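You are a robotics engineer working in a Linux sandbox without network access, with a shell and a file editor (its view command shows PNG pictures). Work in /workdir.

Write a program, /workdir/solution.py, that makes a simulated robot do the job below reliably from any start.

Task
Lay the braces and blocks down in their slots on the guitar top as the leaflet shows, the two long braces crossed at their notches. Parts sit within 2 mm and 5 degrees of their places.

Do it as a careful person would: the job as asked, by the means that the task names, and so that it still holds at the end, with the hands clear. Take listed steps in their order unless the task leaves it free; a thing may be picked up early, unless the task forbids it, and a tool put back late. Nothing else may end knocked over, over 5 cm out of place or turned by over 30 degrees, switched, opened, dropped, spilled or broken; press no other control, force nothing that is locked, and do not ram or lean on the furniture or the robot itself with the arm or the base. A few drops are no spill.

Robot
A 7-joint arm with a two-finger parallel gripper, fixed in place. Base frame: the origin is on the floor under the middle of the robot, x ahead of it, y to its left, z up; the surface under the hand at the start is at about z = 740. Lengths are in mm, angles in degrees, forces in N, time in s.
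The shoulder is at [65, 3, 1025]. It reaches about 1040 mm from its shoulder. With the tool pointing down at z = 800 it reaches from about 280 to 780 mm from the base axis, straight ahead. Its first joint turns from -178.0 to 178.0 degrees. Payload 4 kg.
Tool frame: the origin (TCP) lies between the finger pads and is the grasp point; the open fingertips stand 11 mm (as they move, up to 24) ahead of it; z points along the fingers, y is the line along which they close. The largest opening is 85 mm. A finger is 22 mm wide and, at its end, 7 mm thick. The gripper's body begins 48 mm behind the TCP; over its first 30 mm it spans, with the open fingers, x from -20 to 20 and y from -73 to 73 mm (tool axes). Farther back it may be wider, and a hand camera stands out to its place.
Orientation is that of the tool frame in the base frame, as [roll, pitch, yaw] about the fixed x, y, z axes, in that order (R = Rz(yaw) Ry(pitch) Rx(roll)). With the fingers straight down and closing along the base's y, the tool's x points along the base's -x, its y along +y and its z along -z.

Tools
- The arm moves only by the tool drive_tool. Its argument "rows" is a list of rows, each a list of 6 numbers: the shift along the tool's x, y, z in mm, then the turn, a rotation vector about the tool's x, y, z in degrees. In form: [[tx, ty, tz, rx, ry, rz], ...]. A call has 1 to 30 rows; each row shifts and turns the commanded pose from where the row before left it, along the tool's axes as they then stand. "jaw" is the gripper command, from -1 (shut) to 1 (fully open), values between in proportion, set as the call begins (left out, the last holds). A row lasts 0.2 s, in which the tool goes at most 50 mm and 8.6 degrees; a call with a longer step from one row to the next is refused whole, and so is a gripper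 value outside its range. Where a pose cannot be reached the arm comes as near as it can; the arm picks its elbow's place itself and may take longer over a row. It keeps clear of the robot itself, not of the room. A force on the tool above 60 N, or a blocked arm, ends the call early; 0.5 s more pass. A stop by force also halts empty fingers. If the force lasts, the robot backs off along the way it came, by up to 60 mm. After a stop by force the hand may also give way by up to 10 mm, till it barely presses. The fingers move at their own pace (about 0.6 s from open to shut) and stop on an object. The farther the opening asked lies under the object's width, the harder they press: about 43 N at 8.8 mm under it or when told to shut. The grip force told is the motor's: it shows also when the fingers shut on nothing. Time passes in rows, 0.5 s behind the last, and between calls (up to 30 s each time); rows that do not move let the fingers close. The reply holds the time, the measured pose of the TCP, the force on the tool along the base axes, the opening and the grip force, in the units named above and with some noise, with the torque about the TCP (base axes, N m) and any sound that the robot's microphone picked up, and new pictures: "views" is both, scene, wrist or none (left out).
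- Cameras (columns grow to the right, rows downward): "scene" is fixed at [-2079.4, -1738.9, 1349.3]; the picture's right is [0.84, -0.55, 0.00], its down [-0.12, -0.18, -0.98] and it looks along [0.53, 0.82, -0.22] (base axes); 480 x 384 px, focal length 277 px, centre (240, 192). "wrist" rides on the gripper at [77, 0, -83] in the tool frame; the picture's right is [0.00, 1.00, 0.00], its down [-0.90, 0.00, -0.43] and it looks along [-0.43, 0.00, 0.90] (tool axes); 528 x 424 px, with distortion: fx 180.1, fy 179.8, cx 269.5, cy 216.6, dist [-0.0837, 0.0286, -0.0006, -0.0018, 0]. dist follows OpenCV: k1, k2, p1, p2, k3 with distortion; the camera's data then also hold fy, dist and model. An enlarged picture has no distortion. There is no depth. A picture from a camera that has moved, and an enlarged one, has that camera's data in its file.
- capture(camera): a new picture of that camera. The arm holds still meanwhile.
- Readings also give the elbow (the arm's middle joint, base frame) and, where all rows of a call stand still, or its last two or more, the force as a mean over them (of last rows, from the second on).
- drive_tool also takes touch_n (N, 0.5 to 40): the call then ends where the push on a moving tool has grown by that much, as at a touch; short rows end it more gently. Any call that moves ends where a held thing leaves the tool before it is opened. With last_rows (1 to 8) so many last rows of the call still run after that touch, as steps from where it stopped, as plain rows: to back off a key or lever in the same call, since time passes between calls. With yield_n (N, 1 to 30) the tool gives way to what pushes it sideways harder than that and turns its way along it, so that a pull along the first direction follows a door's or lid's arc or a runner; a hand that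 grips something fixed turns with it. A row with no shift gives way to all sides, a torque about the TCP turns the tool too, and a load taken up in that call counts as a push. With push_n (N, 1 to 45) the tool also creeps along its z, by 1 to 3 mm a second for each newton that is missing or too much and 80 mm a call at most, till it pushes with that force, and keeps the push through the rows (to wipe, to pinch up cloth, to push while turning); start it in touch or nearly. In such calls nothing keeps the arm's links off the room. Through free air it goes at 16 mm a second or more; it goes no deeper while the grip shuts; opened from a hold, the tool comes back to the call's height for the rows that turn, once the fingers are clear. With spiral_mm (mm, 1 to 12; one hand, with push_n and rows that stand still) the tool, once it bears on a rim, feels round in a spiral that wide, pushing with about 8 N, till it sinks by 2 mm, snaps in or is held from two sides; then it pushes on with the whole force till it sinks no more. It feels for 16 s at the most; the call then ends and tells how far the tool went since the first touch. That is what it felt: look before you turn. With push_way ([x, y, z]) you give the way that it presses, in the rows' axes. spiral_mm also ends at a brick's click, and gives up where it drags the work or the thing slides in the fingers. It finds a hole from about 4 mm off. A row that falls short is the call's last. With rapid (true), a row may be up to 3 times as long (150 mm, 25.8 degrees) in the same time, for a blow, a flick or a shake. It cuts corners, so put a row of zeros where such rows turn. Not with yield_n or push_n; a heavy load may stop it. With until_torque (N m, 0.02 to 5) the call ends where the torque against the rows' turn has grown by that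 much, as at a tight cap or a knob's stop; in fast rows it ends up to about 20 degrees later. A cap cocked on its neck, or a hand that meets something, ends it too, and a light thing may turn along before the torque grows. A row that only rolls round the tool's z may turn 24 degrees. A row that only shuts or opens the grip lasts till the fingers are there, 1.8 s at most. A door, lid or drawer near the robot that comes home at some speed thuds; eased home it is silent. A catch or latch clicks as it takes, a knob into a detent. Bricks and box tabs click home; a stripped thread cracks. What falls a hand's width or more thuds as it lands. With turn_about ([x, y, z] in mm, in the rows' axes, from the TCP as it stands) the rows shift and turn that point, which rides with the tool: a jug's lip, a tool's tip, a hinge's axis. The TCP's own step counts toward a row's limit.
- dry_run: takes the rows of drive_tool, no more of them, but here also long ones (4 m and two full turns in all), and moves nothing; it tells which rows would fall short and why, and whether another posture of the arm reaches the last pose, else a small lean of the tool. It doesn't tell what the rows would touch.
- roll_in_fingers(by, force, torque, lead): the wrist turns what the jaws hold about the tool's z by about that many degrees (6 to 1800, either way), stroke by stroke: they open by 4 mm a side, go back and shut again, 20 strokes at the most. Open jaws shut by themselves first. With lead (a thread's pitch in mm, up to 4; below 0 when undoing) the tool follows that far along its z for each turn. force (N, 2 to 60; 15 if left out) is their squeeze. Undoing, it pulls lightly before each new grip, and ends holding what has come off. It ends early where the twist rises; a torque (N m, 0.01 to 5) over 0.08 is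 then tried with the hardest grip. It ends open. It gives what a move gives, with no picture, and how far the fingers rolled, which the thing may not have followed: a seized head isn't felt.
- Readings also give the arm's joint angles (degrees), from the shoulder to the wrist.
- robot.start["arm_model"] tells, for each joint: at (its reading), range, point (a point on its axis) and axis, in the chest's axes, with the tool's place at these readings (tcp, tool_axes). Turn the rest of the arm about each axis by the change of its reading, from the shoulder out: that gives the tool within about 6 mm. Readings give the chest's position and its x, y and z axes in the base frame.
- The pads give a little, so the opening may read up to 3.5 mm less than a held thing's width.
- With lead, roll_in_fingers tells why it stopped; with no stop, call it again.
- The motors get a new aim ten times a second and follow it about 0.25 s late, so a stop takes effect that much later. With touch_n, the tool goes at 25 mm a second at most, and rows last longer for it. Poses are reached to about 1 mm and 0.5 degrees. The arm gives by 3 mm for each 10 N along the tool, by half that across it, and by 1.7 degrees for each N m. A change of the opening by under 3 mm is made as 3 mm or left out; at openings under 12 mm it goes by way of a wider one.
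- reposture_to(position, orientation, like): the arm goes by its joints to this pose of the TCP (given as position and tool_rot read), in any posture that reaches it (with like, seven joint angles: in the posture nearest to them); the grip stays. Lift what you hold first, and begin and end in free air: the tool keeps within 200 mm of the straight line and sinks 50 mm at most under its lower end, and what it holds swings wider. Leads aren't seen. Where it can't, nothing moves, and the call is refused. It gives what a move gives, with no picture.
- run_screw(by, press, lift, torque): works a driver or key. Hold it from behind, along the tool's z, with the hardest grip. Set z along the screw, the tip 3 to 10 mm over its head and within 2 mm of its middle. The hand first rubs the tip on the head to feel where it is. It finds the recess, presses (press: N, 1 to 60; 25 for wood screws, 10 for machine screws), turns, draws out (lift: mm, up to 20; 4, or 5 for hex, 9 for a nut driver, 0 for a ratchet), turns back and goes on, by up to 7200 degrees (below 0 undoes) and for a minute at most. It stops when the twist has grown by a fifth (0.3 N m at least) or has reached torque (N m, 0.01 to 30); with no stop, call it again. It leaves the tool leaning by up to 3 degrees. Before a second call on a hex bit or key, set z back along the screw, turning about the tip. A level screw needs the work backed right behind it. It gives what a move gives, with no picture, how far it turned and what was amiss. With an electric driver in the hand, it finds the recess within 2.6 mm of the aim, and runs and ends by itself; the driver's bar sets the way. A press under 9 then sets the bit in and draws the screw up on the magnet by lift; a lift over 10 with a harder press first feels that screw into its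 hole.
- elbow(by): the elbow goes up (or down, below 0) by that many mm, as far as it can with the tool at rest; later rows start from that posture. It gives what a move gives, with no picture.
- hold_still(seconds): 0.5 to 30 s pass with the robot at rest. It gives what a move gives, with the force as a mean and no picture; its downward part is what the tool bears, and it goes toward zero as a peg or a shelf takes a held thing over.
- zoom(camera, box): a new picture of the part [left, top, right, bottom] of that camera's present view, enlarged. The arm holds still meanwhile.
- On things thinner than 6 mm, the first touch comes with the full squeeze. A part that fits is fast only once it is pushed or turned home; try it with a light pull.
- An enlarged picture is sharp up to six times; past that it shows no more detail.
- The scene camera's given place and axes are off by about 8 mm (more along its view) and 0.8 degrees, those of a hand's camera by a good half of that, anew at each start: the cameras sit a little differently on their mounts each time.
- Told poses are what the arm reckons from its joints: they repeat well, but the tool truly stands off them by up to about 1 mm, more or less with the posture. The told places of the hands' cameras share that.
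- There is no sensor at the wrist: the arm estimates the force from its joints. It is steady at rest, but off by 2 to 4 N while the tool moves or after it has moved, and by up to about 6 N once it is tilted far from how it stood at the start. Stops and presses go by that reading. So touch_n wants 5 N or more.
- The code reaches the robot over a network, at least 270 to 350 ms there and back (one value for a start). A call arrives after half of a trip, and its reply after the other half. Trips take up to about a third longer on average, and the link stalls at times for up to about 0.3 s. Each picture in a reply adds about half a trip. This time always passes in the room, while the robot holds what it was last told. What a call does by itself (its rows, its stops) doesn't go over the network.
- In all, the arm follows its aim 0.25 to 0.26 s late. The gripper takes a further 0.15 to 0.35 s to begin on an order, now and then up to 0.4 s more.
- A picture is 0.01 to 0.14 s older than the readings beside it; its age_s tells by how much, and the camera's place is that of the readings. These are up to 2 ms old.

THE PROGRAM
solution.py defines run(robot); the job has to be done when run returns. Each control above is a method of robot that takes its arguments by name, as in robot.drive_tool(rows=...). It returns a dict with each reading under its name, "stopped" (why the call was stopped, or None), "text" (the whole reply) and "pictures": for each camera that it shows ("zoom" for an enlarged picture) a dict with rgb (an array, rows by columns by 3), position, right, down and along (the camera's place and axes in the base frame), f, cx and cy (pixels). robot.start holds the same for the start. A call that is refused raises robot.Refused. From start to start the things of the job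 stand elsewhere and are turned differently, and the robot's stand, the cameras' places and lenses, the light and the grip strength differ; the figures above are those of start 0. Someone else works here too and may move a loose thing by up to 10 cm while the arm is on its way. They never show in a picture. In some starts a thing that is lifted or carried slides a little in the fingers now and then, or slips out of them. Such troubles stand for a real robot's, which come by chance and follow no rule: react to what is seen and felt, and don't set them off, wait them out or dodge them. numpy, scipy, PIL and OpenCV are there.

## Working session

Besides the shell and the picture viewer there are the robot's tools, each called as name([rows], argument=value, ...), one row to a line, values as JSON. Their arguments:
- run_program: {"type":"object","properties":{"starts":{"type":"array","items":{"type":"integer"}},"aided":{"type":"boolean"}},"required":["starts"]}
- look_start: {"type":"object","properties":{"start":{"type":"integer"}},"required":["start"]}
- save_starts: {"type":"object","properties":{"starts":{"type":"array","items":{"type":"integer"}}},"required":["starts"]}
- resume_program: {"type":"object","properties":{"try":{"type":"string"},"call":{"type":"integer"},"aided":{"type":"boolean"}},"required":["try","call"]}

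Start 0 reads:
time_s: 0.0
position: [459.3, -35.4, 1076.3]
tool_rot: [180.0, 0.2, 179.8]
force: [0.0, 0.0, 0.0]
ft_torque: [0.0, 0.0, 0.0]
opening: 85.1
gripper_force: 0.1
joint angles: [122.3, -43.6, 79.0, 88.4, 43.3, 98.6, 140.6]
elbow: [222.1, -236.0, 1334.1]
chest position: [-0.0, -0.0, 1024.7]
chest axes: [[1.0, 0.0002, 0.0], [-0.0002, 1.0, 0.0], [0.0, 0.0, 1.0]]
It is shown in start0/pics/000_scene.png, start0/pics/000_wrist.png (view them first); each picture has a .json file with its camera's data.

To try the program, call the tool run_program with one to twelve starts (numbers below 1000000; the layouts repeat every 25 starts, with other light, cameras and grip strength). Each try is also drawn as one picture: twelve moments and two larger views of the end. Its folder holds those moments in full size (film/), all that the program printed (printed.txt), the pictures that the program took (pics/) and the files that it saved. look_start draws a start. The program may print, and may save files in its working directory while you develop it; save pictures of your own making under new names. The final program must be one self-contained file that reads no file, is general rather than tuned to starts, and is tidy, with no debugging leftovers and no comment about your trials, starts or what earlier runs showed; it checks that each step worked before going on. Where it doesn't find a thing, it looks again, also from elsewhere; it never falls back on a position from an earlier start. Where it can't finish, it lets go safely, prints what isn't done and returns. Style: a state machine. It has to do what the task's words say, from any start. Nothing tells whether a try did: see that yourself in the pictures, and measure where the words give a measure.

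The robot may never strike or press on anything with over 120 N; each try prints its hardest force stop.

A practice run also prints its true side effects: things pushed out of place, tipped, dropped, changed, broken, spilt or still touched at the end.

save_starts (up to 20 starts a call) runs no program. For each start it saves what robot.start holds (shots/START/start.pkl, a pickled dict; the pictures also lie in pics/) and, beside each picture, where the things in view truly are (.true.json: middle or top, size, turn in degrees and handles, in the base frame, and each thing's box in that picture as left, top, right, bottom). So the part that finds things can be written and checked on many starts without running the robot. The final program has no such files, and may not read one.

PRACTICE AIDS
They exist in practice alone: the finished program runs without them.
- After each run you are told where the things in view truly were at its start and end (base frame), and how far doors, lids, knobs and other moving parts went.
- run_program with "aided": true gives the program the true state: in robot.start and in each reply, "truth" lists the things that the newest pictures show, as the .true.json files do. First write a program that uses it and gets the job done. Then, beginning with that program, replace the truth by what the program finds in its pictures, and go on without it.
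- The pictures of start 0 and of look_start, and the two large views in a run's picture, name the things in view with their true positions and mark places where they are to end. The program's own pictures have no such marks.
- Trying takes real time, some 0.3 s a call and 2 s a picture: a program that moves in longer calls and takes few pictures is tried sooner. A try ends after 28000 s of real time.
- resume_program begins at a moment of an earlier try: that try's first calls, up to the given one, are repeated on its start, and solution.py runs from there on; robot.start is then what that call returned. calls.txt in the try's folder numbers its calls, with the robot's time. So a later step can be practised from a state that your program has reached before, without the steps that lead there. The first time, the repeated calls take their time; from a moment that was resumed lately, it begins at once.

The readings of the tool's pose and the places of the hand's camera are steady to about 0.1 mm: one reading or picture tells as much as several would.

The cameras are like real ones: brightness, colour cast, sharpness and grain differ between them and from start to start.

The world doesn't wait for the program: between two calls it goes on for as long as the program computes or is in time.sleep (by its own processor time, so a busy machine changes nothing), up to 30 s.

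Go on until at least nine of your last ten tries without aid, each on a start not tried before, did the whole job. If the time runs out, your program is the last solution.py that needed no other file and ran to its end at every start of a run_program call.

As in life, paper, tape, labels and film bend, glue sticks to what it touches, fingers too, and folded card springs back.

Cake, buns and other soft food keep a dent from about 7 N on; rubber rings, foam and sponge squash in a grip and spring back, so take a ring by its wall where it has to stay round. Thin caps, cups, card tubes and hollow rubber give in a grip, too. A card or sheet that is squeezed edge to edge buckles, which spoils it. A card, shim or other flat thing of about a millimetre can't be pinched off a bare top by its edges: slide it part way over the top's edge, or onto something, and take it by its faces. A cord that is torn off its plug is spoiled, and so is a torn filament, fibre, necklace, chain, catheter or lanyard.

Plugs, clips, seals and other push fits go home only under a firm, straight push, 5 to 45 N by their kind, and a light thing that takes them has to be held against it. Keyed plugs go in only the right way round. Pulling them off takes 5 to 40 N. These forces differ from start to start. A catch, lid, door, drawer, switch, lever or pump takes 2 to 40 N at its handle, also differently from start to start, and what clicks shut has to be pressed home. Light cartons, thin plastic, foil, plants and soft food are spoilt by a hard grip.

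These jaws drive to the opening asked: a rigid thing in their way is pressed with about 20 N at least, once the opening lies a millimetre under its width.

```bash
cd /workdir; ls -laR . | head -50; cat start0/pics/*.json; nproc; free -g; python3 -c "import cv2, scipy, numpy; print(cv2.__version__, scipy.__version__, numpy.__version__)"
```

```text
.:
total 16
drwxr-xr-x  4 agent agent 4096 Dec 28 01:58 .
drwxr-xr-x 22 root  root  4096 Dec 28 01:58 ..
drwxr-xr-x  2 agent agent 4096 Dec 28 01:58 pics
drwxr-xr-x  3 agent agent 4096 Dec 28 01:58 start0

./pics:
total 8
drwxr-xr-x 2 agent agent 4096 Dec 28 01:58 .
drwxr-xr-x 4 agent agent 4096 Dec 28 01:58 ..

./start0:
total 12
drwxr-xr-x 3 agent agent 4096 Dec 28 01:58 .
drwxr-xr-x 4 agent agent 4096 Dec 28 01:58 ..
drwxr-xr-x 2 agent agent 4096 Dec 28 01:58 pics

./start0/pics:
total 596
drwxr-xr-x 2 agent agent   4096 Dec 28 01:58 .
drwxr-xr-x 3 agent agent   4096 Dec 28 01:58 ..
-rw-r--r-- 1 agent agent    200 Jan  1  1970 000_scene.json
-rw-r--r-- 1 agent agent 249553 Jan  1  1970 000_scene.png
-rw-r--r-- 1 agent agent    275 Jan  1  1970 000_wrist.json
-rw-r--r-- 1 agent agent 343744 Jan  1  1970 000_wrist.png
{"position": [-2079.4, -1738.9, 1349.3], "right": [0.8368, -0.5475, 0.0], "down": [-0.1189, -0.1817, -0.9761], "along": [0.5344, 0.8168, -0.2172], "f": 277.0, "cx": 240.0, "cy": 192.0, "age_s": 0.067}{"position": [382.7, -34.7, 1159.6], "right": [0.0031, 1.0, -0.0001], "down": [0.9014, -0.0028, 0.4331], "along": [0.4331, -0.0014, -0.9014], "f": 180.1, "cx": 269.5, "cy": 216.6, "fy": 179.8, "dist": [-0.0837, 0.0286, -0.0006, -0.0018, 0], "model": "radial", "age_s": 0.074}2
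               total        used        free      shared  buff/cache   available
Mem:               3           0           3           0           0           3
Swap:              0           0           0
4.12.0 1.16.1 2.3.5
```

View /workdir/start0/pics/000_scene.png

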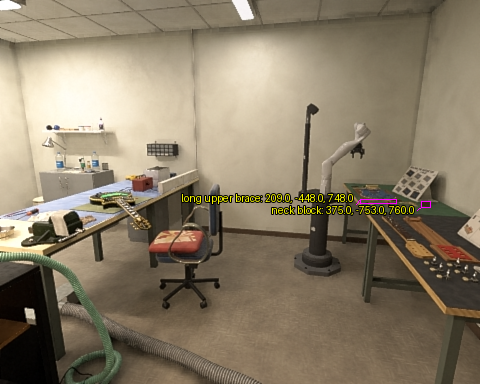

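View /workdir/start0/pics/000_wrist.png

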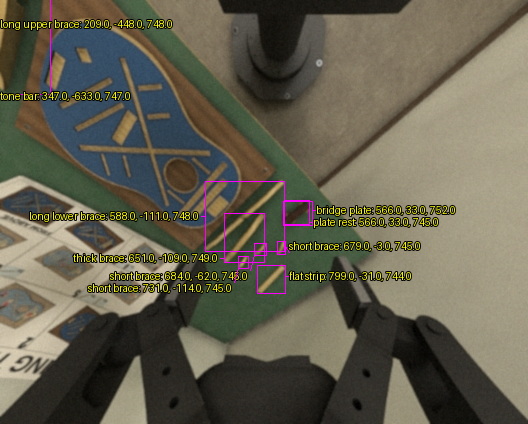

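save_starts(starts=[0,1,2,3,4,5,6,7,8,9,10,11,12,13,14,15,16,17,18,19])

```text
shots/0: start.pkl, pics/000_scene.true.json, pics/000_wrist.true.json
shots/1: start.pkl, pics/000_scene.true.json, pics/000_wrist.true.json
shots/2: start.pkl, pics/000_scene.true.json, pics/000_wrist.true.json
shots/3: start.pkl, pics/000_scene.true.json, pics/000_wrist.true.json
shots/4: start.pkl, pics/000_scene.true.json, pics/000_wrist.true.json
shots/5: start.pkl, pics/000_scene.true.json, pics/000_wrist.true.json
shots/6: start.pkl, pics/000_scene.true.json, pics/000_wrist.true.json
shots/7: start.pkl, pics/000_scene.true.json, pics/000_wrist.true.json
shots/8: start.pkl, pics/000_scene.true.json, pics/000_wrist.true.json
shots/9: start.pkl, pics/000_scene.true.json, pics/000_wrist.true.json
shots/10: start.pkl, pics/000_scene.true.json, pics/000_wrist.true.json
shots/11: start.pkl, pics/000_scene.true.json, pics/000_wrist.true.json
shots/12: start.pkl, pics/000_scene.true.json, pics/000_wrist.true.json
shots/13: start.pkl, pics/000_scene.true.json, pics/000_wrist.true.json
shots/14: start.pkl, pics/000_scene.true.json, pics/000_wrist.true.json
shots/15: start.pkl, pics/000_scene.true.json, pics/000_wrist.true.json
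shots/16: start.pkl, pics/000_scene.true.json, pics/000_wrist.true.json
shots/17: start.pkl, pics/000_scene.true.json, pics/000_wrist.true.json
shots/18: start.pkl, pics/000_scene.true.json, pics/000_wrist.true.json
shots/19: start.pkl, pics/000_scene.true.json, pics/000_wrist.true.json
```

look_start(start=1)

```text
time_s: 0.0
position: [430.4, -291.5, 987.8]
tool_rot: [-180.0, 0.0, 180.0]
force: [0.0, 0.0, 0.0]
ft_torque: [0.0, 0.0, 0.0]
opening: 85.2
gripper_force: 0.1
joint angles: [-28.6, 24.9, 14.6, 86.0, -6.5, 69.9, -135.8]
elbow: [214.0, -90.9, 1405.8]
chest position: [-0.2, 0.1, 1024.7]
chest axes: [[1.0, -0.0002, 0.0], [0.0002, 1.0, 0.0], [0.0, 0.0, 1.0]]
pictures: runs/002_start1/pics/000_scene.png, runs/002_start1/pics/000_wrist.png
```

```bash
cd /workdir; ls -R shots/0 runs; cat shots/0/pics/*.true.json; python3 -c "
import pickle
d=pickle.load(open('shots/0/start.pkl','rb'))
for k,v in d.items():
    if k=='pictures':
        for c,p in v.items(): print(c,{a:(b if a!='rgb' else b.shape) for a,b in p.items()})
    else: print(k,v)
"
```

```text
runs:
002_start1

runs/002_start1:
pics

runs/002_start1/pics:
000_scene.json
000_scene.png
000_wrist.json
000_wrist.png

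shots/0:
pics
start.pkl

shots/0/pics:
000_scene.json
000_scene.png
000_scene.true.json
000_wrist.json
000_wrist.png
000_wrist.true.json
{"time_s": 0.0, "things": [{"name": "long lower brace", "centre": [588.0, -111.0, 748.0], "size": [290.0, 9.0, 16.0], "yaw": -47.0, "tilt": 0, "foot_top_z": [740.0, 756.0]}, {"name": "long upper brace", "centre": [209.0, -448.0, 748.0], "size": [290.0, 9.0, 16.0], "yaw": -47.0, "tilt": 0, "foot_top_z": [740.0, 756.0], "box": [360, 199, 396, 203]}, {"name": "thick brace", "centre": [651.0, -109.0, 749.0], "size": [190.0, 12.0, 17.0], "yaw": -36.0, "tilt": 0, "foot_top_z": [740.0, 757.0]}, {"name": "tone bar", "centre": [347.0, -633.0, 747.0], "size": [125.0, 8.0, 13.0], "yaw": -59.0, "tilt": 0, "foot_top_z": [740.0, 753.0]}, {"name": "short brace", "centre": [679.0, -3.0, 745.0], "size": [46.0, 7.0, 11.0], "yaw": -22.0, "tilt": 0, "foot_top_z": [740.0, 751.0]}, {"name": "short brace", "centre": [684.0, -62.0, 745.0], "size": [46.0, 7.0, 11.0], "yaw": -41.0, "tilt": 0, "foot_top_z": [740.0, 751.0]}, {"name": "short brace", "centre": [731.0, -114.0, 745.0], "size": [46.0, 7.0, 11.0], "yaw": -30.0, "tilt": 0, "foot_top_z": [740.0, 751.0]}, {"name": "flat strip", "centre": [799.0, -31.0, 744.0], "size": [130.0, 16.0, 8.0], "yaw": -34.0, "tilt": 0, "foot_top_z": [740.0, 748.0]}, {"name": "neck block", "centre": [375.0, -753.0, 760.0], "size": [55.0, 28.0, 40.0], "yaw": 104.0, "tilt": 0, "foot_top_z": [740.0, 780.0], "box": [421, 201, 430, 207]}, {"name": "bridge plate", "centre": [566.0, 33.0, 752.0], "size": [74.0, 22.0, 4.0], "yaw": -46.0, "tilt": 0, "foot_top_z": [750.0, 754.0]}, {"name": "plate rest", "centre": [566.0, 33.0, 745.0], "size": [55.0, 34.0, 10.0], "yaw": -46.0, "tilt": 0, "foot_top_z": [740.0, 750.0]}]}{"time_s": 0.0, "things":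 [{"name": "long lower brace", "centre": [588.0, -111.0, 748.0], "size": [290.0, 9.0, 16.0], "yaw": -47.0, "tilt": 0, "foot_top_z": [740.0, 756.0], "box": [205, 181, 284, 251]}, {"name": "long upper brace", "centre": [209.0, -448.0, 748.0], "size": [290.0, 9.0, 16.0], "yaw": -47.0, "tilt": 0, "foot_top_z": [740.0, 756.0], "box": [-43, -46, 50, 94]}, {"name": "thick brace", "centre": [651.0, -109.0, 749.0], "size": [190.0, 12.0, 17.0], "yaw": -36.0, "tilt": 0, "foot_top_z": [740.0, 757.0], "box": [224, 213, 264, 262]}, {"name": "tone bar", "centre": [347.0, -633.0, 747.0], "size": [125.0, 8.0, 13.0], "yaw": -59.0, "tilt": 0, "foot_top_z": [740.0, 753.0], "box": [-27, 86, -6, 108]}, {"name": "short brace", "centre": [679.0, -3.0, 745.0], "size": [46.0, 7.0, 11.0], "yaw": -22.0, "tilt": 0, "foot_top_z": [740.0, 751.0], "box": [277, 241, 285, 254]}, {"name": "short brace", "centre": [684.0, -62.0, 745.0], "size": [46.0, 7.0, 11.0], "yaw": -41.0, "tilt": 0, "foot_top_z": [740.0, 751.0], "box": [254, 243, 266, 255]}, {"name": "short brace", "centre": [731.0, -114.0, 745.0], "size": [46.0, 7.0, 11.0], "yaw": -30.0, "tilt": 0, "foot_top_z": [740.0, 751.0], "box": [238, 256, 248, 268]}, {"name": "flat strip", "centre": [799.0, -31.0, 744.0], "size": [130.0, 16.0, 8.0], "yaw": -34.0, "tilt": 0, "foot_top_z": [740.0, 748.0], "box": [257, 265, 285, 293]}, {"name": "neck block", "centre": [375.0, -753.0, 760.0], "size": [55.0, 28.0, 40.0], "yaw": 104.0, "tilt": 0, "foot_top_z": [740.0, 780.0]}, {"name": "bridge plate", "centre": [566.0, 33.0, 752.0], "size": [74.0, 22.0, 4.0], "yaw": -46.0, "tilt": 0, "foot_top_z": [750.0, 754.0], "box": [283, 201, 312, 225]}, {"name": "plate rest", "centre": [566.0, 33.0, 745.0], "size": [55.0, 34.0, 10.0], "yaw": -46.0, "tilt": 0, "foot_top_z": [740.0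, 750.0], "box": [284, 200, 309, 224]}]}stopped None
text time_s: 0.0
position: [459.3, -35.4, 1076.3]
tool_rot: [180.0, 0.2, 179.8]
force: [0.0, 0.0, 0.0]
ft_torque: [0.0, 0.0, 0.0]
opening: 85.1
gripper_force: 0.1
joint angles: [122.3, -43.6, 79.0, 88.4, 43.3, 98.6, 140.6]
elbow: [222.1, -236.0, 1334.1]
chest position: [-0.0, -0.0, 1024.7]
chest axes: [[1.0, 0.0002, 0.0], [-0.0002, 1.0, 0.0], [0.0, 0.0, 1.0]]
time_s 0.0
position [459.3, -35.4, 1076.3]
tool_rot [180.0, 0.2, 179.8]
force [0.0, 0.0, 0.0]
ft_torque [0.0, 0.0, 0.0]
opening 85.1
gripper_force 0.1
joint angles [122.3, -43.6, 79.0, 88.4, 43.3, 98.6, 140.6]
elbow [222.1, -236.0, 1334.1]
chest position [-0.0, -0.0, 1024.7]
chest axes [[1.0, 0.0002, 0.0], [-0.0002, 1.0, 0.0], [0.0, 0.0, 1.0]]
scene {'position': array([-2079.4, -1738.9,  1349.3]), 'right': array([ 0.8368, -0.5475,  0.    ]), 'down': array([-0.1189, -0.1817, -0.9761]), 'along': array([ 0.5344,  0.8168, -0.2172]), 'f': 277.0, 'cx': 240.0, 'cy': 192.0, 'age_s': 0.067, 'rgb': (384, 480, 3)}
wrist {'position': array([ 382.7,  -34.7, 1159.6]), 'right': array([ 3.1e-03,  1.0e+00, -1.0e-04]), 'down': array([ 0.9014, -0.0028,  0.4331]), 'along': array([ 0.4331, -0.0014, -0.9014]), 'f': 180.1, 'cx': 269.5, 'cy': 216.6, 'fy': 179.8, 'dist': array([-0.0837,  0.0286, -0.0006, -0.0018,  0.    ]), 'model': 'radial', 'age_s': 0.074, 'rgb': (424, 528, 3)}
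arm_model {'at': [122.3, -43.6, 78.98, 88.45, 43.31, 98.56, 140.58], 'range': [[-175.0, 175.0], [-126.0, 126.0], [-175.0, 175.0], [2.0, 145.0], [-175.0, 175.0], [-117.0, 117.0], [-175.0, 175.0]], 'point': [[60.0, 0.0, -128.4], [64.5, 2.9, 0.0], [147.5, -116.3, 152.4], [221.5, -235.8, 309.0], [377.6, -102.2, 344.9], [458.6, -35.8, 361.0], [459.0, -35.6, 193.5]], 'axis': [[0.0, 0.0, 1.0], [-0.8452, -0.5344, 0.0], [-0.3685, 0.5828, -0.7242], [-0.5415, 0.4986, 0.6768], [-0.7653, -0.6256, -0.1514], [-0.6327, 0.7744, -0.0016], [-0.0031, -0.0004, 1.0]], 'slides': [False, False, False, False, False, False, False], 'tcp': [459.4, -35.5, 51.5], 'tool_axes': [[-1.0, 0.003, -0.0031], [0.0029, 1.0, 0.0004], [0.0031, 0.0004, -1.0]]}
```

View /workdir/runs/002_start1/pics/000_wrist.png

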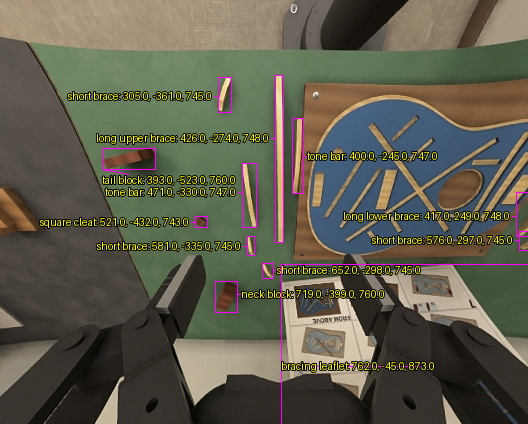

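save_starts(starts=[20,21,22,23,24])

```text
shots/20: start.pkl, pics/000_scene.true.json, pics/000_wrist.true.json
shots/21: start.pkl, pics/000_scene.true.json, pics/000_wrist.true.json
shots/22: start.pkl, pics/000_scene.true.json, pics/000_wrist.true.json
shots/23: start.pkl, pics/000_scene.true.json, pics/000_wrist.true.json
shots/24: start.pkl, pics/000_scene.true.json, pics/000_wrist.true.json
```

```bash
cd /workdir; python3 -c "
import json,pickle
import numpy as np
for s in range(25):
    d=pickle.load(open(f'shots/{s}/start.pkl','rb'))
    print('---',s,d['position'],d['tool_rot'],d['joint angles'])
    th={}
    for c in ('scene','wrist'):
        for t in json.load(open(f'shots/{s}/pics/000_{c}.true.json'))['things']:
            th[(t['name'],tuple(t['centre']))]=t
    for t in th.values():
        print('   ',t['name'],t['centre'],t['size'],t['yaw'],t['tilt'],t['foot_top_z'], 'r=%.0f'%np.hypot(*t['centre'][:2]), [k for k in t if k not in ('name','centre','size','yaw','tilt','foot_top_z','box')] or '')
" > all.txt; head -190 all.txt
```

```text
--- 0 [459.3, -35.4, 1076.3] [180.0, 0.2, 179.8] [122.3, -43.6, 79.0, 88.4, 43.3, 98.6, 140.6]
    long lower brace [588.0, -111.0, 748.0] [290.0, 9.0, 16.0] -47.0 0 [740.0, 756.0] r=598 
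    long upper brace [209.0, -448.0, 748.0] [290.0, 9.0, 16.0] -47.0 0 [740.0, 756.0] r=494 
    thick brace [651.0, -109.0, 749.0] [190.0, 12.0, 17.0] -36.0 0 [740.0, 757.0] r=660 
    tone bar [347.0, -633.0, 747.0] [125.0, 8.0, 13.0] -59.0 0 [740.0, 753.0] r=722 
    short brace [679.0, -3.0, 745.0] [46.0, 7.0, 11.0] -22.0 0 [740.0, 751.0] r=679 
    short brace [684.0, -62.0, 745.0] [46.0, 7.0, 11.0] -41.0 0 [740.0, 751.0] r=687 
    short brace [731.0, -114.0, 745.0] [46.0, 7.0, 11.0] -30.0 0 [740.0, 751.0] r=740 
    flat strip [799.0, -31.0, 744.0] [130.0, 16.0, 8.0] -34.0 0 [740.0, 748.0] r=800 
    neck block [375.0, -753.0, 760.0] [55.0, 28.0, 40.0] 104.0 0 [740.0, 780.0] r=841 
    bridge plate [566.0, 33.0, 752.0] [74.0, 22.0, 4.0] -46.0 0 [750.0, 754.0] r=567 
    plate rest [566.0, 33.0, 745.0] [55.0, 34.0, 10.0] -46.0 0 [740.0, 750.0] r=567 
--- 1 [430.4, -291.5, 987.8] [-180.0, 0.0, 180.0] [-28.6, 24.9, 14.6, 86.0, -6.5, 69.9, -135.8]
    long lower brace [417.0, 249.0, 748.0] [290.0, 9.0, 16.0] 5.0 0 [740.0, 756.0] r=486 
    long upper brace [426.0, -274.0, 748.0] [290.0, 9.0, 16.0] 2.0 0 [740.0, 756.0] r=507 
    tone bar [471.0, -330.0, 747.0] [125.0, 8.0, 13.0] -174.0 0 [740.0, 753.0] r=575 
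    tone bar [400.0, -245.0, 747.0] [125.0, 8.0, 13.0] -1.0 0 [740.0, 753.0] r=469 
    short brace [305.0, -361.0, 745.0] [46.0, 7.0, 11.0] -22.0 0 [740.0, 751.0] r=473 
    short brace [581.0, -335.0, 745.0] [46.0, 7.0, 11.0] 7.0 0 [740.0, 751.0] r=671 
    short brace [576.0, 297.0, 745.0] [46.0, 7.0, 11.0] -17.0 0 [740.0, 751.0] r=648 
    short brace [652.0, -298.0, 745.0] [46.0, 7.0, 11.0] 26.0 0 [740.0, 751.0] r=717 
    neck block [719.0, -399.0, 760.0] [55.0, 28.0, 40.0] 155.0 0 [740.0, 780.0] r=822 
    tail block [393.0, -523.0, 760.0] [62.0, 15.0, 40.0] -79.0 0 [740.0, 780.0] r=654 
    square cleat [521.0, -432.0, 743.0] [17.0, 17.0, 7.0] 43.0 0 [740.0, 747.0] r=677 
    bracing leaflet [762.0, -45.0, 873.0] [420.0, 193.0, 265.0] -84.0 0 [740.0, 1005.0] r=763 
--- 2 [325.9, -324.4, 1049.2] [-180.0, 0.0, 180.0] [-50.4, 15.6, 0.6, 87.5, -0.2, 76.9, -128.9]
    long lower brace [446.0, 199.0, 748.0] [290.0, 9.0, 16.0] 3.0 0 [740.0, 756.0] r=488 
    long upper brace [461.0, -326.0, 748.0] [290.0, 9.0, 16.0] -2.0 0 [740.0, 756.0] r=565 
    thick brace [514.0, 239.0, 749.0] [190.0, 12.0, 17.0] -1.0 0 [740.0, 757.0] r=567 
    tone bar [358.0, -372.0, 747.0] [125.0, 8.0, 13.0] -11.0 0 [740.0, 753.0] r=516 
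    tone bar [569.0, -372.0, 747.0] [125.0, 8.0, 13.0] 5.0 0 [740.0, 753.0] r=680 
    short brace [428.0, -434.0, 745.0] [46.0, 7.0, 11.0] 10.0 0 [740.0, 751.0] r=610 
    short brace [481.0, 325.0, 745.0] [46.0, 7.0, 11.0] 30.0 0 [740.0, 751.0] r=581 
    short brace [468.0, -374.0, 745.0] [46.0, 7.0, 11.0] 37.0 0 [740.0, 751.0] r=599 
    short brace [391.0, 273.0, 745.0] [46.0, 7.0, 11.0] -2.0 0 [740.0, 751.0] r=477 
    short brace [643.0, -409.0, 745.0] [46.0, 7.0, 11.0] -22.0 0 [740.0, 751.0] r=762 
    short brace [655.0, 270.0, 745.0] [46.0, 7.0, 11.0] -8.0 0 [740.0, 751.0] r=708 
    flat strip [773.0, 156.0, 744.0] [130.0, 16.0, 8.0] 58.0 0 [740.0, 748.0] r=789 
    neck block [713.0, -503.0, 760.0] [55.0, 28.0, 40.0] 72.0 0 [740.0, 780.0] r=873 
    tail block [480.0, -541.0, 760.0] [62.0, 15.0, 40.0] -69.0 0 [740.0, 780.0] r=723 
    bridge plate [303.0, 282.0, 752.0] [74.0, 22.0, 4.0] -5.0 0 [750.0, 754.0] r=414 
    square cleat [325.0, -438.0, 743.0] [17.0, 17.0, 7.0] 131.0 0 [740.0, 747.0] r=545 
--- 3 [403.6, 181.3, 1044.3] [180.0, 0.0, 180.0] [-0.3, 14.9, -35.9, 92.6, 9.0, 75.4, 143.0]
    long lower brace [161.0, 498.0, 748.0] [290.0, 9.0, 16.0] 43.0 0 [740.0, 756.0] r=523 
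    long upper brace [576.0, 153.0, 748.0] [290.0, 9.0, 16.0] 48.0 0 [740.0, 756.0] r=596 
    thick brace [174.0, 584.0, 749.0] [190.0, 12.0, 17.0] 39.0 0 [740.0, 757.0] r=609 
    tone bar [575.0, -36.0, 747.0] [125.0, 8.0, 13.0] 14.0 0 [740.0, 753.0] r=576 
    tone bar [739.0, 10.0, 747.0] [125.0, 8.0, 13.0] -90.0 0 [740.0, 753.0] r=739 
    short brace [532.0, 11.0, 745.0] [46.0, 7.0, 11.0] 59.0 0 [740.0, 751.0] r=532 
    short brace [633.0, 113.0, 745.0] [46.0, 7.0, 11.0] 60.0 0 [740.0, 751.0] r=643 
    short brace [677.0, 175.0, 745.0] [46.0, 7.0, 11.0] 32.0 0 [740.0, 751.0] r=699 
    neck block [818.0, 256.0, 760.0] [55.0, 28.0, 40.0] 171.0 0 [740.0, 780.0] r=857 
    tail block [676.0, 96.0, 760.0] [62.0, 15.0, 40.0] 48.0 0 [740.0, 780.0] r=683 
    square cleat [262.0, 174.0, 743.0] [17.0, 17.0, 7.0] 46.0 0 [740.0, 747.0] r=315 
--- 4 [372.3, -269.0, 1004.9] [-180.0, -0.1, 180.0] [-33.0, 16.4, 10.4, 95.0, -3.1, 69.0, -135.9]
    long lower brace [531.0, 380.0, 748.0] [290.0, 9.0, 16.0] 177.0 0 [740.0, 756.0] r=653 
    long upper brace [525.0, -133.0, 748.0] [290.0, 9.0, 16.0] -9.0 0 [740.0, 756.0] r=542 
    thick brace [637.0, 434.0, 749.0] [190.0, 12.0, 17.0] -1.0 0 [740.0, 757.0] r=771 
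    tone bar [515.0, -346.0, 747.0] [125.0, 8.0, 13.0] -118.0 0 [740.0, 753.0] r=620 
    tone bar [810.0, -102.0, 747.0] [125.0, 8.0, 13.0] 91.0 0 [740.0, 753.0] r=816 
    short brace [534.0, -248.0, 745.0] [46.0, 7.0, 11.0] 7.0 0 [740.0, 751.0] r=589 
    short brace [555.0, -187.0, 745.0] [46.0, 7.0, 11.0] -4.0 0 [740.0, 751.0] r=586 
    short brace [666.0, -204.0, 745.0] [46.0, 7.0, 11.0] -12.0 0 [740.0, 751.0] r=697 
    neck block [710.0, -362.0, 760.0] [55.0, 28.0, 40.0] -75.0 0 [740.0, 780.0] r=797 
    tail block [696.0, -245.0, 760.0] [62.0, 15.0, 40.0] 166.0 0 [740.0, 780.0] r=738 
    square cleat [420.0, -217.0, 743.0] [17.0, 17.0, 7.0] -51.0 0 [740.0, 747.0] r=473 
--- 5 [459.4, 290.8, 980.3] [-180.0, 0.0, -179.9] [25.8, 29.2, -16.2, 81.3, 8.3, 70.7, 137.2]
    long lower brace [295.0, 556.0, 748.0] [290.0, 9.0, 16.0] -144.0 0 [740.0, 756.0] r=629 
    long upper brace [615.0, 86.0, 748.0] [290.0, 9.0, 16.0] 39.0 0 [740.0, 756.0] r=621 
    thick brace [231.0, 563.0, 749.0] [190.0, 12.0, 17.0] 47.0 0 [740.0, 757.0] r=609 
    tone bar [681.0, -71.0, 747.0] [125.0, 8.0, 13.0] 155.0 0 [740.0, 753.0] r=685 
    tone bar [857.0, 253.0, 747.0] [125.0, 8.0, 13.0] 92.0 0 [740.0, 753.0] r=894 
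    short brace [476.0, 23.0, 745.0] [46.0, 7.0, 11.0] 60.0 0 [740.0, 751.0] r=477 
    short brace [671.0, 219.0, 745.0] [46.0, 7.0, 11.0] 35.0 0 [740.0, 751.0] r=706 
    neck block [856.0, 27.0, 760.0] [55.0, 28.0, 40.0] -19.0 0 [740.0, 780.0] r=856 
    tail block [781.0, 17.0, 760.0] [62.0, 15.0, 40.0] 133.0 0 [740.0, 780.0] r=781 
    square cleat [682.0, 17.0, 743.0] [17.0, 17.0, 7.0] 27.0 0 [740.0, 747.0] r=682 
    bracing leaflet [637.0, 501.0, 873.0] [420.0, 193.0, 265.0] -41.0 0 [740.0, 1005.0] r=810 
--- 6 [408.5, 107.4, 1074.4] [-180.0, 0.0, 179.9] [-38.6, 26.0, -82.7, 91.4, 25.9, 85.5, 134.4]
    long lower brace [138.0, 628.0, 748.0] [290.0, 9.0, 16.0] 47.0 0 [740.0, 756.0] r=643 
    long upper brace [463.0, 226.0, 748.0] [290.0, 9.0, 16.0] 47.0 0 [740.0, 756.0] r=515 
    thick brace [119.0, 683.0, 749.0] [190.0, 12.0, 17.0] 50.0 0 [740.0, 757.0] r=693 
    tone bar [422.0, 127.0, 747.0] [125.0, 8.0, 13.0] 50.0 0 [740.0, 753.0] r=441 
    tone bar [645.0, 341.0, 747.0] [125.0, 8.0, 13.0] 122.0 0 [740.0, 753.0] r=730 
    short brace [575.0, 136.0, 745.0] [46.0, 7.0, 11.0] 50.0 0 [740.0, 751.0] r=591 
    short brace [524.0, 236.0, 745.0] [46.0, 7.0, 11.0] 55.0 0 [740.0, 751.0] r=575 
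    short brace [639.0, 263.0, 745.0] [46.0, 7.0, 11.0] 10.0 0 [740.0, 751.0] r=691 
    neck block [700.0, 137.0, 760.0] [55.0, 28.0, 40.0] -165.0 0 [740.0, 780.0] r=713 
    tail block [585.0, 50.0, 760.0] [62.0, 15.0, 40.0] 87.0 0 [740.0, 780.0] r=587 
    square cleat [513.0, 36.0, 743.0] [17.0, 17.0, 7.0] -142.0 0 [740.0, 747.0] r=514 
--- 7 [200.5, 414.1, 983.8] [179.9, 0.1, -179.9] [68.6, 20.7, -3.4, 92.8, 1.4, 66.4, 107.7]
    long lower brace [152.0, 503.0, 748.0] [290.0, 9.0, 16.0] 49.0 0 [740.0, 756.0] r=525 
    long upper brace [578.0, 125.0, 748.0] [290.0, 9.0, 16.0] 39.0 0 [740.0, 756.0] r=591 
    thick brace [187.0, 602.0, 749.0] [190.0, 12.0, 17.0] 45.0 0 [740.0, 757.0] r=630 
    tone bar [416.0, 32.0, 747.0] [125.0, 8.0, 13.0] 137.0 0 [740.0, 753.0] r=417 
    tone bar [624.0, 46.0, 747.0] [125.0, 8.0, 13.0] 45.0 0 [740.0, 753.0] r=626 
    short brace [507.0, 123.0, 745.0] [46.0, 7.0, 11.0] 38.0 0 [740.0, 751.0] r=522 
    short brace [43.0, 557.0, 745.0] [46.0, 7.0, 11.0] 80.0 0 [740.0, 751.0] r=559 
    short brace [136.0, 616.0, 745.0] [46.0, 7.0, 11.0] 38.0 0 [740.0, 751.0] r=631 
    short brace [706.0, 271.0, 745.0] [46.0, 7.0, 11.0] 32.0 0 [740.0, 751.0] r=756 
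    short brace [83.0, 639.0, 745.0] [46.0, 7.0, 11.0] 25.0 0 [740.0, 751.0] r=644 
    flat strip [303.0, 735.0, 744.0] [130.0, 16.0, 8.0] 153.0 0 [740.0, 748.0] r=795 
    neck block [840.0, 168.0, 760.0] [55.0, 28.0, 40.0] -159.0 0 [740.0, 780.0] r=857 
    tail block [735.0, 148.0, 760.0] [62.0, 15.0, 40.0] -147.0 0 [740.0, 780.0] r=750 
    bridge plate [37.0, 472.0, 752.0] [74.0, 22.0, 4.0] 37.0 0 [750.0, 754.0] r=473 
    plate rest [37.0, 472.0, 745.0] [55.0, 34.0, 10.0] 37.0 0 [740.0, 750.0] r=473 
--- 8 [227.5, 446.7, 984.2] [179.9, 0.0, -180.0] [68.3, 25.7, -1.4, 84.8, 0.6, 69.3, 110.2]
    long lower brace [152.0, 644.0, 748.0] [290.0, 9.0, 16.0] 49.0 0 [740.0, 756.0] r=662 
    long upper brace [514.0, 265.0, 748.0] [290.0, 9.0, 16.0] 39.0 0 [740.0, 756.0] r=578 
    thick brace [168.0, 719.0, 749.0] [190.0, 12.0, 17.0] 47.0 0 [740.0, 757.0] r=738 
    tone bar [309.0, 195.0, 747.0] [125.0, 8.0, 13.0] 130.0 0 [740.0, 753.0] r=365 
    tone bar [583.0, 266.0, 747.0] [125.0, 8.0, 13.0] 52.0 0 [740.0, 753.0] r=641 
    short brace [72.0, 623.0, 745.0] [46.0, 7.0, 11.0] 27.0 0 [740.0, 751.0] r=627 
    short brace [63.0, 726.0, 745.0] [46.0, 7.0, 11.0] 40.0 0 [740.0, 751.0] r=729 
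    short brace [682.0, 277.0, 745.0] [46.0, 7.0, 11.0] 50.0 0 [740.0, 751.0] r=736 
    short brace [138.0, 777.0, 745.0] [46.0, 7.0, 11.0] 72.0 0 [740.0, 751.0] r=789 
    flat strip [258.0, 805.0, 744.0] [130.0, 16.0, 8.0] 140.0 0 [740.0, 748.0] r=845 
    neck block [677.0, 350.0, 760.0] [55.0, 28.0, 40.0] -46.0 0 [740.0, 780.0] r=762 
    tail block [564.0, 65.0, 760.0] [62.0, 15.0, 40.0] -8.0 0 [740.0, 780.0] r=568 
    bridge plate [-13.0, 619.0, 752.0] [74.0, 22.0, 4.0] 35.0 0 [750.0, 754.0] r=619 
    square cleat [655.0, 231.0, 743.0] [17.0, 17.0, 7.0] 126.0 0 [740.0, 747.0] r=695 
    plate rest [-13.0, 619.0, 745.0] [55.0, 34.0, 10.0] 35.0 0 [740.0, 750.0] r=619 
    bracing leaflet [515.0, 759.0, 873.0] [420.0, 193.0, 265.0] -43.0 0 [740.0, 1005.0] r=917 
--- 9 [77.2, 464.8, 1035.2] [180.0, 0.0, -180.0] [86.9, 22.2, -1.3, 80.7, 0.5, 77.2, 91.9]
    long lower brace [203.0, 697.0, 748.0] [290.0, 9.0, 16.0] 51.0 0 [740.0, 756.0] r=726 
    long upper brace [520.0, 249.0, 748.0] [290.0, 9.0, 16.0] 43.0 0 [740.0, 756.0] r=577 
    thick brace [133.0, 697.0, 749.0] [190.0, 12.0, 17.0] 50.0 0 [740.0, 757.0] r=710 
    tone bar [803.0, 207.0, 747.0] [125.0, 8.0, 13.0] -98.0 0 [740.0, 753.0] r=829 
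    tone bar [603.0, 292.0, 747.0] [125.0, 8.0, 13.0] 45.0 0 [740.0, 753.0] r=670 
    short brace [28.0, 678.0, 745.0] [46.0, 7.0, 11.0] 53.0 0 [740.0, 751.0] r=679 
    short brace [624.0, 198.0, 745.0] [46.0, 7.0, 11.0] 43.0 0 [740.0, 751.0] r=655 
    short brace [64.0, 732.0, 745.0] [46.0, 7.0, 11.0] 17.0 0 [740.0, 751.0] r=735 
    short brace [594.0, 226.0, 745.0] [46.0, 7.0, 11.0] 17.0 0 [740.0, 751.0] r=636 
    short brace [227.0, 818.0, 745.0] [46.0, 7.0, 11.0] 66.0 0 [740.0, 751.0] r=849 
    flat strip [-36.0, 785.0, 744.0] [130.0, 16.0, 8.0] -72.0 0 [740.0, 748.0] r=786 
    neck block [703.0, 273.0, 760.0] [55.0, 28.0, 40.0] 43.0 0 [740.0, 780.0] r=754 
    tail block [665.0, 169.0, 760.0] [62.0, 15.0, 40.0] 98.0 0 [740.0, 780.0] r=686 
    bridge plate [29.0, 591.0, 752.0] [74.0, 22.0, 4.0] 43.0 0 [750.0, 754.0] r=592 
    plate rest [29.0, 591.0, 745.0] [55.0, 34.0, 10.0] 43.0 0 [740.0, 750.0] r=592 
--- 10 [486.7, 241.3, 1068.8] [180.0, 0.0, -180.0] [15.9, 26.8, -23.1, 69.6, 10.2, 85.6, 142.5]
    long lower brace [454.0, 408.0, 748.0] [290.0, 9.0, 16.0] 1.0 0 [740.0, 756.0] r=610 
    long upper brace [423.0, -124.0, 748.0] [290.0, 9.0, 16.0] -7.0 0 [740.0, 756.0] r=441 
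    thick brace [524.0, 444.0, 749.0] [190.0, 12.0, 17.0] -2.0 0 [740.0, 757.0] r=687 
    tone bar [500.0, -323.0, 747.0] [125.0, 8.0, 13.0] 137.0 0 [740.0, 753.0] r=595 
    tone bar [322.0, -239.0, 747.0] [125.0, 8.0, 13.0] -133.0 0 [740.0, 753.0] r=401 
    short brace [420.0, -191.0, 745.0] [46.0, 7.0, 11.0] -32.0 0 [740.0, 751.0] r=461 
    short brace [394.0, 512.0, 745.0] [46.0, 7.0, 11.0] -29.0 0 [740.0, 751.0] r=646 
    short brace [508.0, -247.0, 745.0] [46.0, 7.0, 11.0] -10.0 0 [740.0, 751.0] r=565 
    short brace [471.0, 490.0, 745.0] [46.0, 7.0, 11.0] 11.0 0 [740.0, 751.0] r=680 
    short brace [646.0, -199.0, 745.0] [46.0, 7.0, 11.0] -21.0 0 [740.0, 751.0] r=676 
    short brace [553.0, 497.0, 745.0] [46.0, 7.0, 11.0] 31.0 0 [740.0, 751.0] r=744 
    flat strip [637.0, 598.0, 744.0] [130.0, 16.0, 8.0] -108.0 0 [740.0, 748.0] r=874 
    neck block [673.0, -344.0, 760.0] [55.0, 28.0, 40.0] 133.0 0 [740.0, 780.0] r=756 
    tail block [507.0, -183.0, 760.0] [62.0, 15.0, 40.0] -6.0 0 [740.0, 780.0] r=539 
    bridge plate [323.0, 460.0, 752.0] [74.0, 22.0, 4.0] 17.0 0 [750.0, 754.0] r=562 
    square cleat [730.0, -220.0, 743.0] [17.0, 17.0, 7.0] -67.0 0 [740.0, 747.0] r=762 
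--- 11 [446.2, 113.2, 1088.0] [-180.0, 0.1, 180.0] [-29.0, 25.5, -69.9, 83.2, 23.9, 87.7, 140.0]
    long lower brace [120.0, 618.0, 748.0] [290.0, 9.0, 16.0] 43.0 0 [740.0, 756.0] r=630 
    long upper brace [509.0, 230.0, 748.0] [290.0, 9.0, 16.0] 47.0 0 [740.0, 756.0] r=559 
    tone bar [291.0, 151.0, 747.0] [125.0, 8.0, 13.0] -42.0 0 [740.0, 753.0] r=328 
    tone bar [494.0, 16.0, 747.0] [125.0, 8.0, 13.0] -160.0 0 [740.0, 753.0] r=494 
    short brace [501.0, 161.0, 745.0] [46.0, 7.0, 11.0] 19.0 0 [740.0, 751.0] r=526 
    short brace [625.0, 205.0, 745.0] [46.0, 7.0, 11.0] 54.0 0 [740.0, 751.0] r=658 
    short brace [549.0, 199.0, 745.0] [46.0, 7.0, 11.0] 80.0 0 [740.0, 751.0] r=584 
    neck block [762.0, 236.0, 760.0] [55.0, 28.0, 40.0] -43.0 0 [740.0, 780.0] r=798 
    tail block [558.0, 107.0, 760.0] [62.0, 15.0, 40.0] 35.0 0 [740.0, 780.0] r=568 
    square cleat [451.0, 104.0, 743.0] [17.0, 17.0, 7.0] -165.0 0 [740.0, 747.0] r=463 
--- 12 [195.5, 390.1, 1067.8] [180.0, 0.0, -180.0] [70.6, 14.2, -0.1, 85.9, 0.0, 79.9, 109.3]
    long lower brace [140.0, 636.0, 748.0] [290.0, 9.0, 16.0] 47.0 0 [740.0, 756.0] r=651 
    long upper brace [512.0, 195.0, 748.0] [290.0, 9.0, 16.0] 48.0 0 [740.0, 756.0] r=548 
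    thick brace [107.0, 672.0, 749.0] [190.0, 12.0, 17.0] 47.0 0 [740.0, 757.0] r=680 
    tone bar [744.0, 210.0, 747.0] [125.0, 8.0, 13.0] 172.0 0 [740.0, 753.0] r=773 
    tone bar [652.0, 384.0, 747.0] [125.0, 8.0, 13.0] 111.0 0 [740.0, 753.0] r=757 
    short brace [444.0, 51.0, 745.0] [46.0, 7.0, 11.0] 43.0 0 [740.0, 751.0] r=447 
    short brace [22.0, 675.0, 745.0] [46.0, 7.0, 11.0] 63.0 0 [740.0, 751.0] r=675 
    short brace [76.0, 710.0, 745.0] [46.0, 7.0, 11.0] 41.0 0 [740.0, 751.0] r=714 
    short brace [591.0, 213.0, 745.0] [46.0, 7.0, 11.0] 62.0 0 [740.0, 751.0] r=628 
    short brace [152.0, 798.0, 745.0] [46.0, 7.0, 11.0] 53.0 0 [740.0, 751.0] r=812 
    flat strip [60.0, 804.0, 744.0] [130.0, 16.0, 8.0] -171.0 0 [740.0, 748.0] r=806 
    neck block [621.0, 100.0, 760.0] [55.0, 28.0, 40.0] -119.0 0 [740.0, 780.0] r=629 
    tail block [626.0, 188.0, 760.0] [62.0, 15.0, 40.0] -123.0 0 [740.0, 780.0] r=654 
    bridge plate [-51.0, 551.0, 752.0] [74.0, 22.0, 4.0] 52.0 0 [750.0, 754.0] r=553 
    square cleat [487.0, -8.0, 743.0] [17.0, 17.0, 7.0] -89.0 0 [740.0, 747.0] r=487 
    plate rest [-51.0, 551.0, 745.0] [55.0, 34.0, 10.0] 52.0 0 [740.0, 750.0] r=553 
--- 13 [460.6, 287.9, 1060.0] [180.0, 0.0, 180.0] [30.9, 25.8, -7.8, 70.7, 3.4, 83.7, 141.7]
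    long lower brace [203.0, 544.0, 748.0] [290.0, 9.0, 16.0] 44.0 0 [740.0, 756.0] r=581 
    long upper brace [625.0, 236.0, 748.0] [290.0, 9.0, 16.0] 49.0 0 [740.0, 756.0] r=668 
    thick brace [239.0, 653.0, 749.0] [190.0, 12.0, 17.0] 37.0 0 [740.0, 757.0] r=695 
    tone bar [538.0, 66.0, 747.0] [125.0, 8.0, 13.0] 49.0 0 [740.0, 753.0] r=542 
    tone bar [816.0, 353.0, 747.0] [125.0, 8.0, 13.0] -93.0 0 [740.0, 753.0] r=889 
```

```bash
cd /workdir; python3 -c "
import pickle,cv2
import numpy as np
ims=[]
for s in range(25):
    d=pickle.load(open(f'shots/{s}/start.pkl','rb'))
    im=d['pictures']['wrist']['rgb'][:,:,::-1].copy()
    cv2.putText(im,str(s),(5,25),0,0.9,(0,255,255),2)
    ims.append(im)
ims+= [ims[0]*0]*2
for k in range(3):
    cv2.imwrite(f'pics/m{k}.png',np.vstack([np.hstack(ims[k*9+r*3:k*9+r*3+3]) for r in range(3)]))
"
```

```text
(no output)
```

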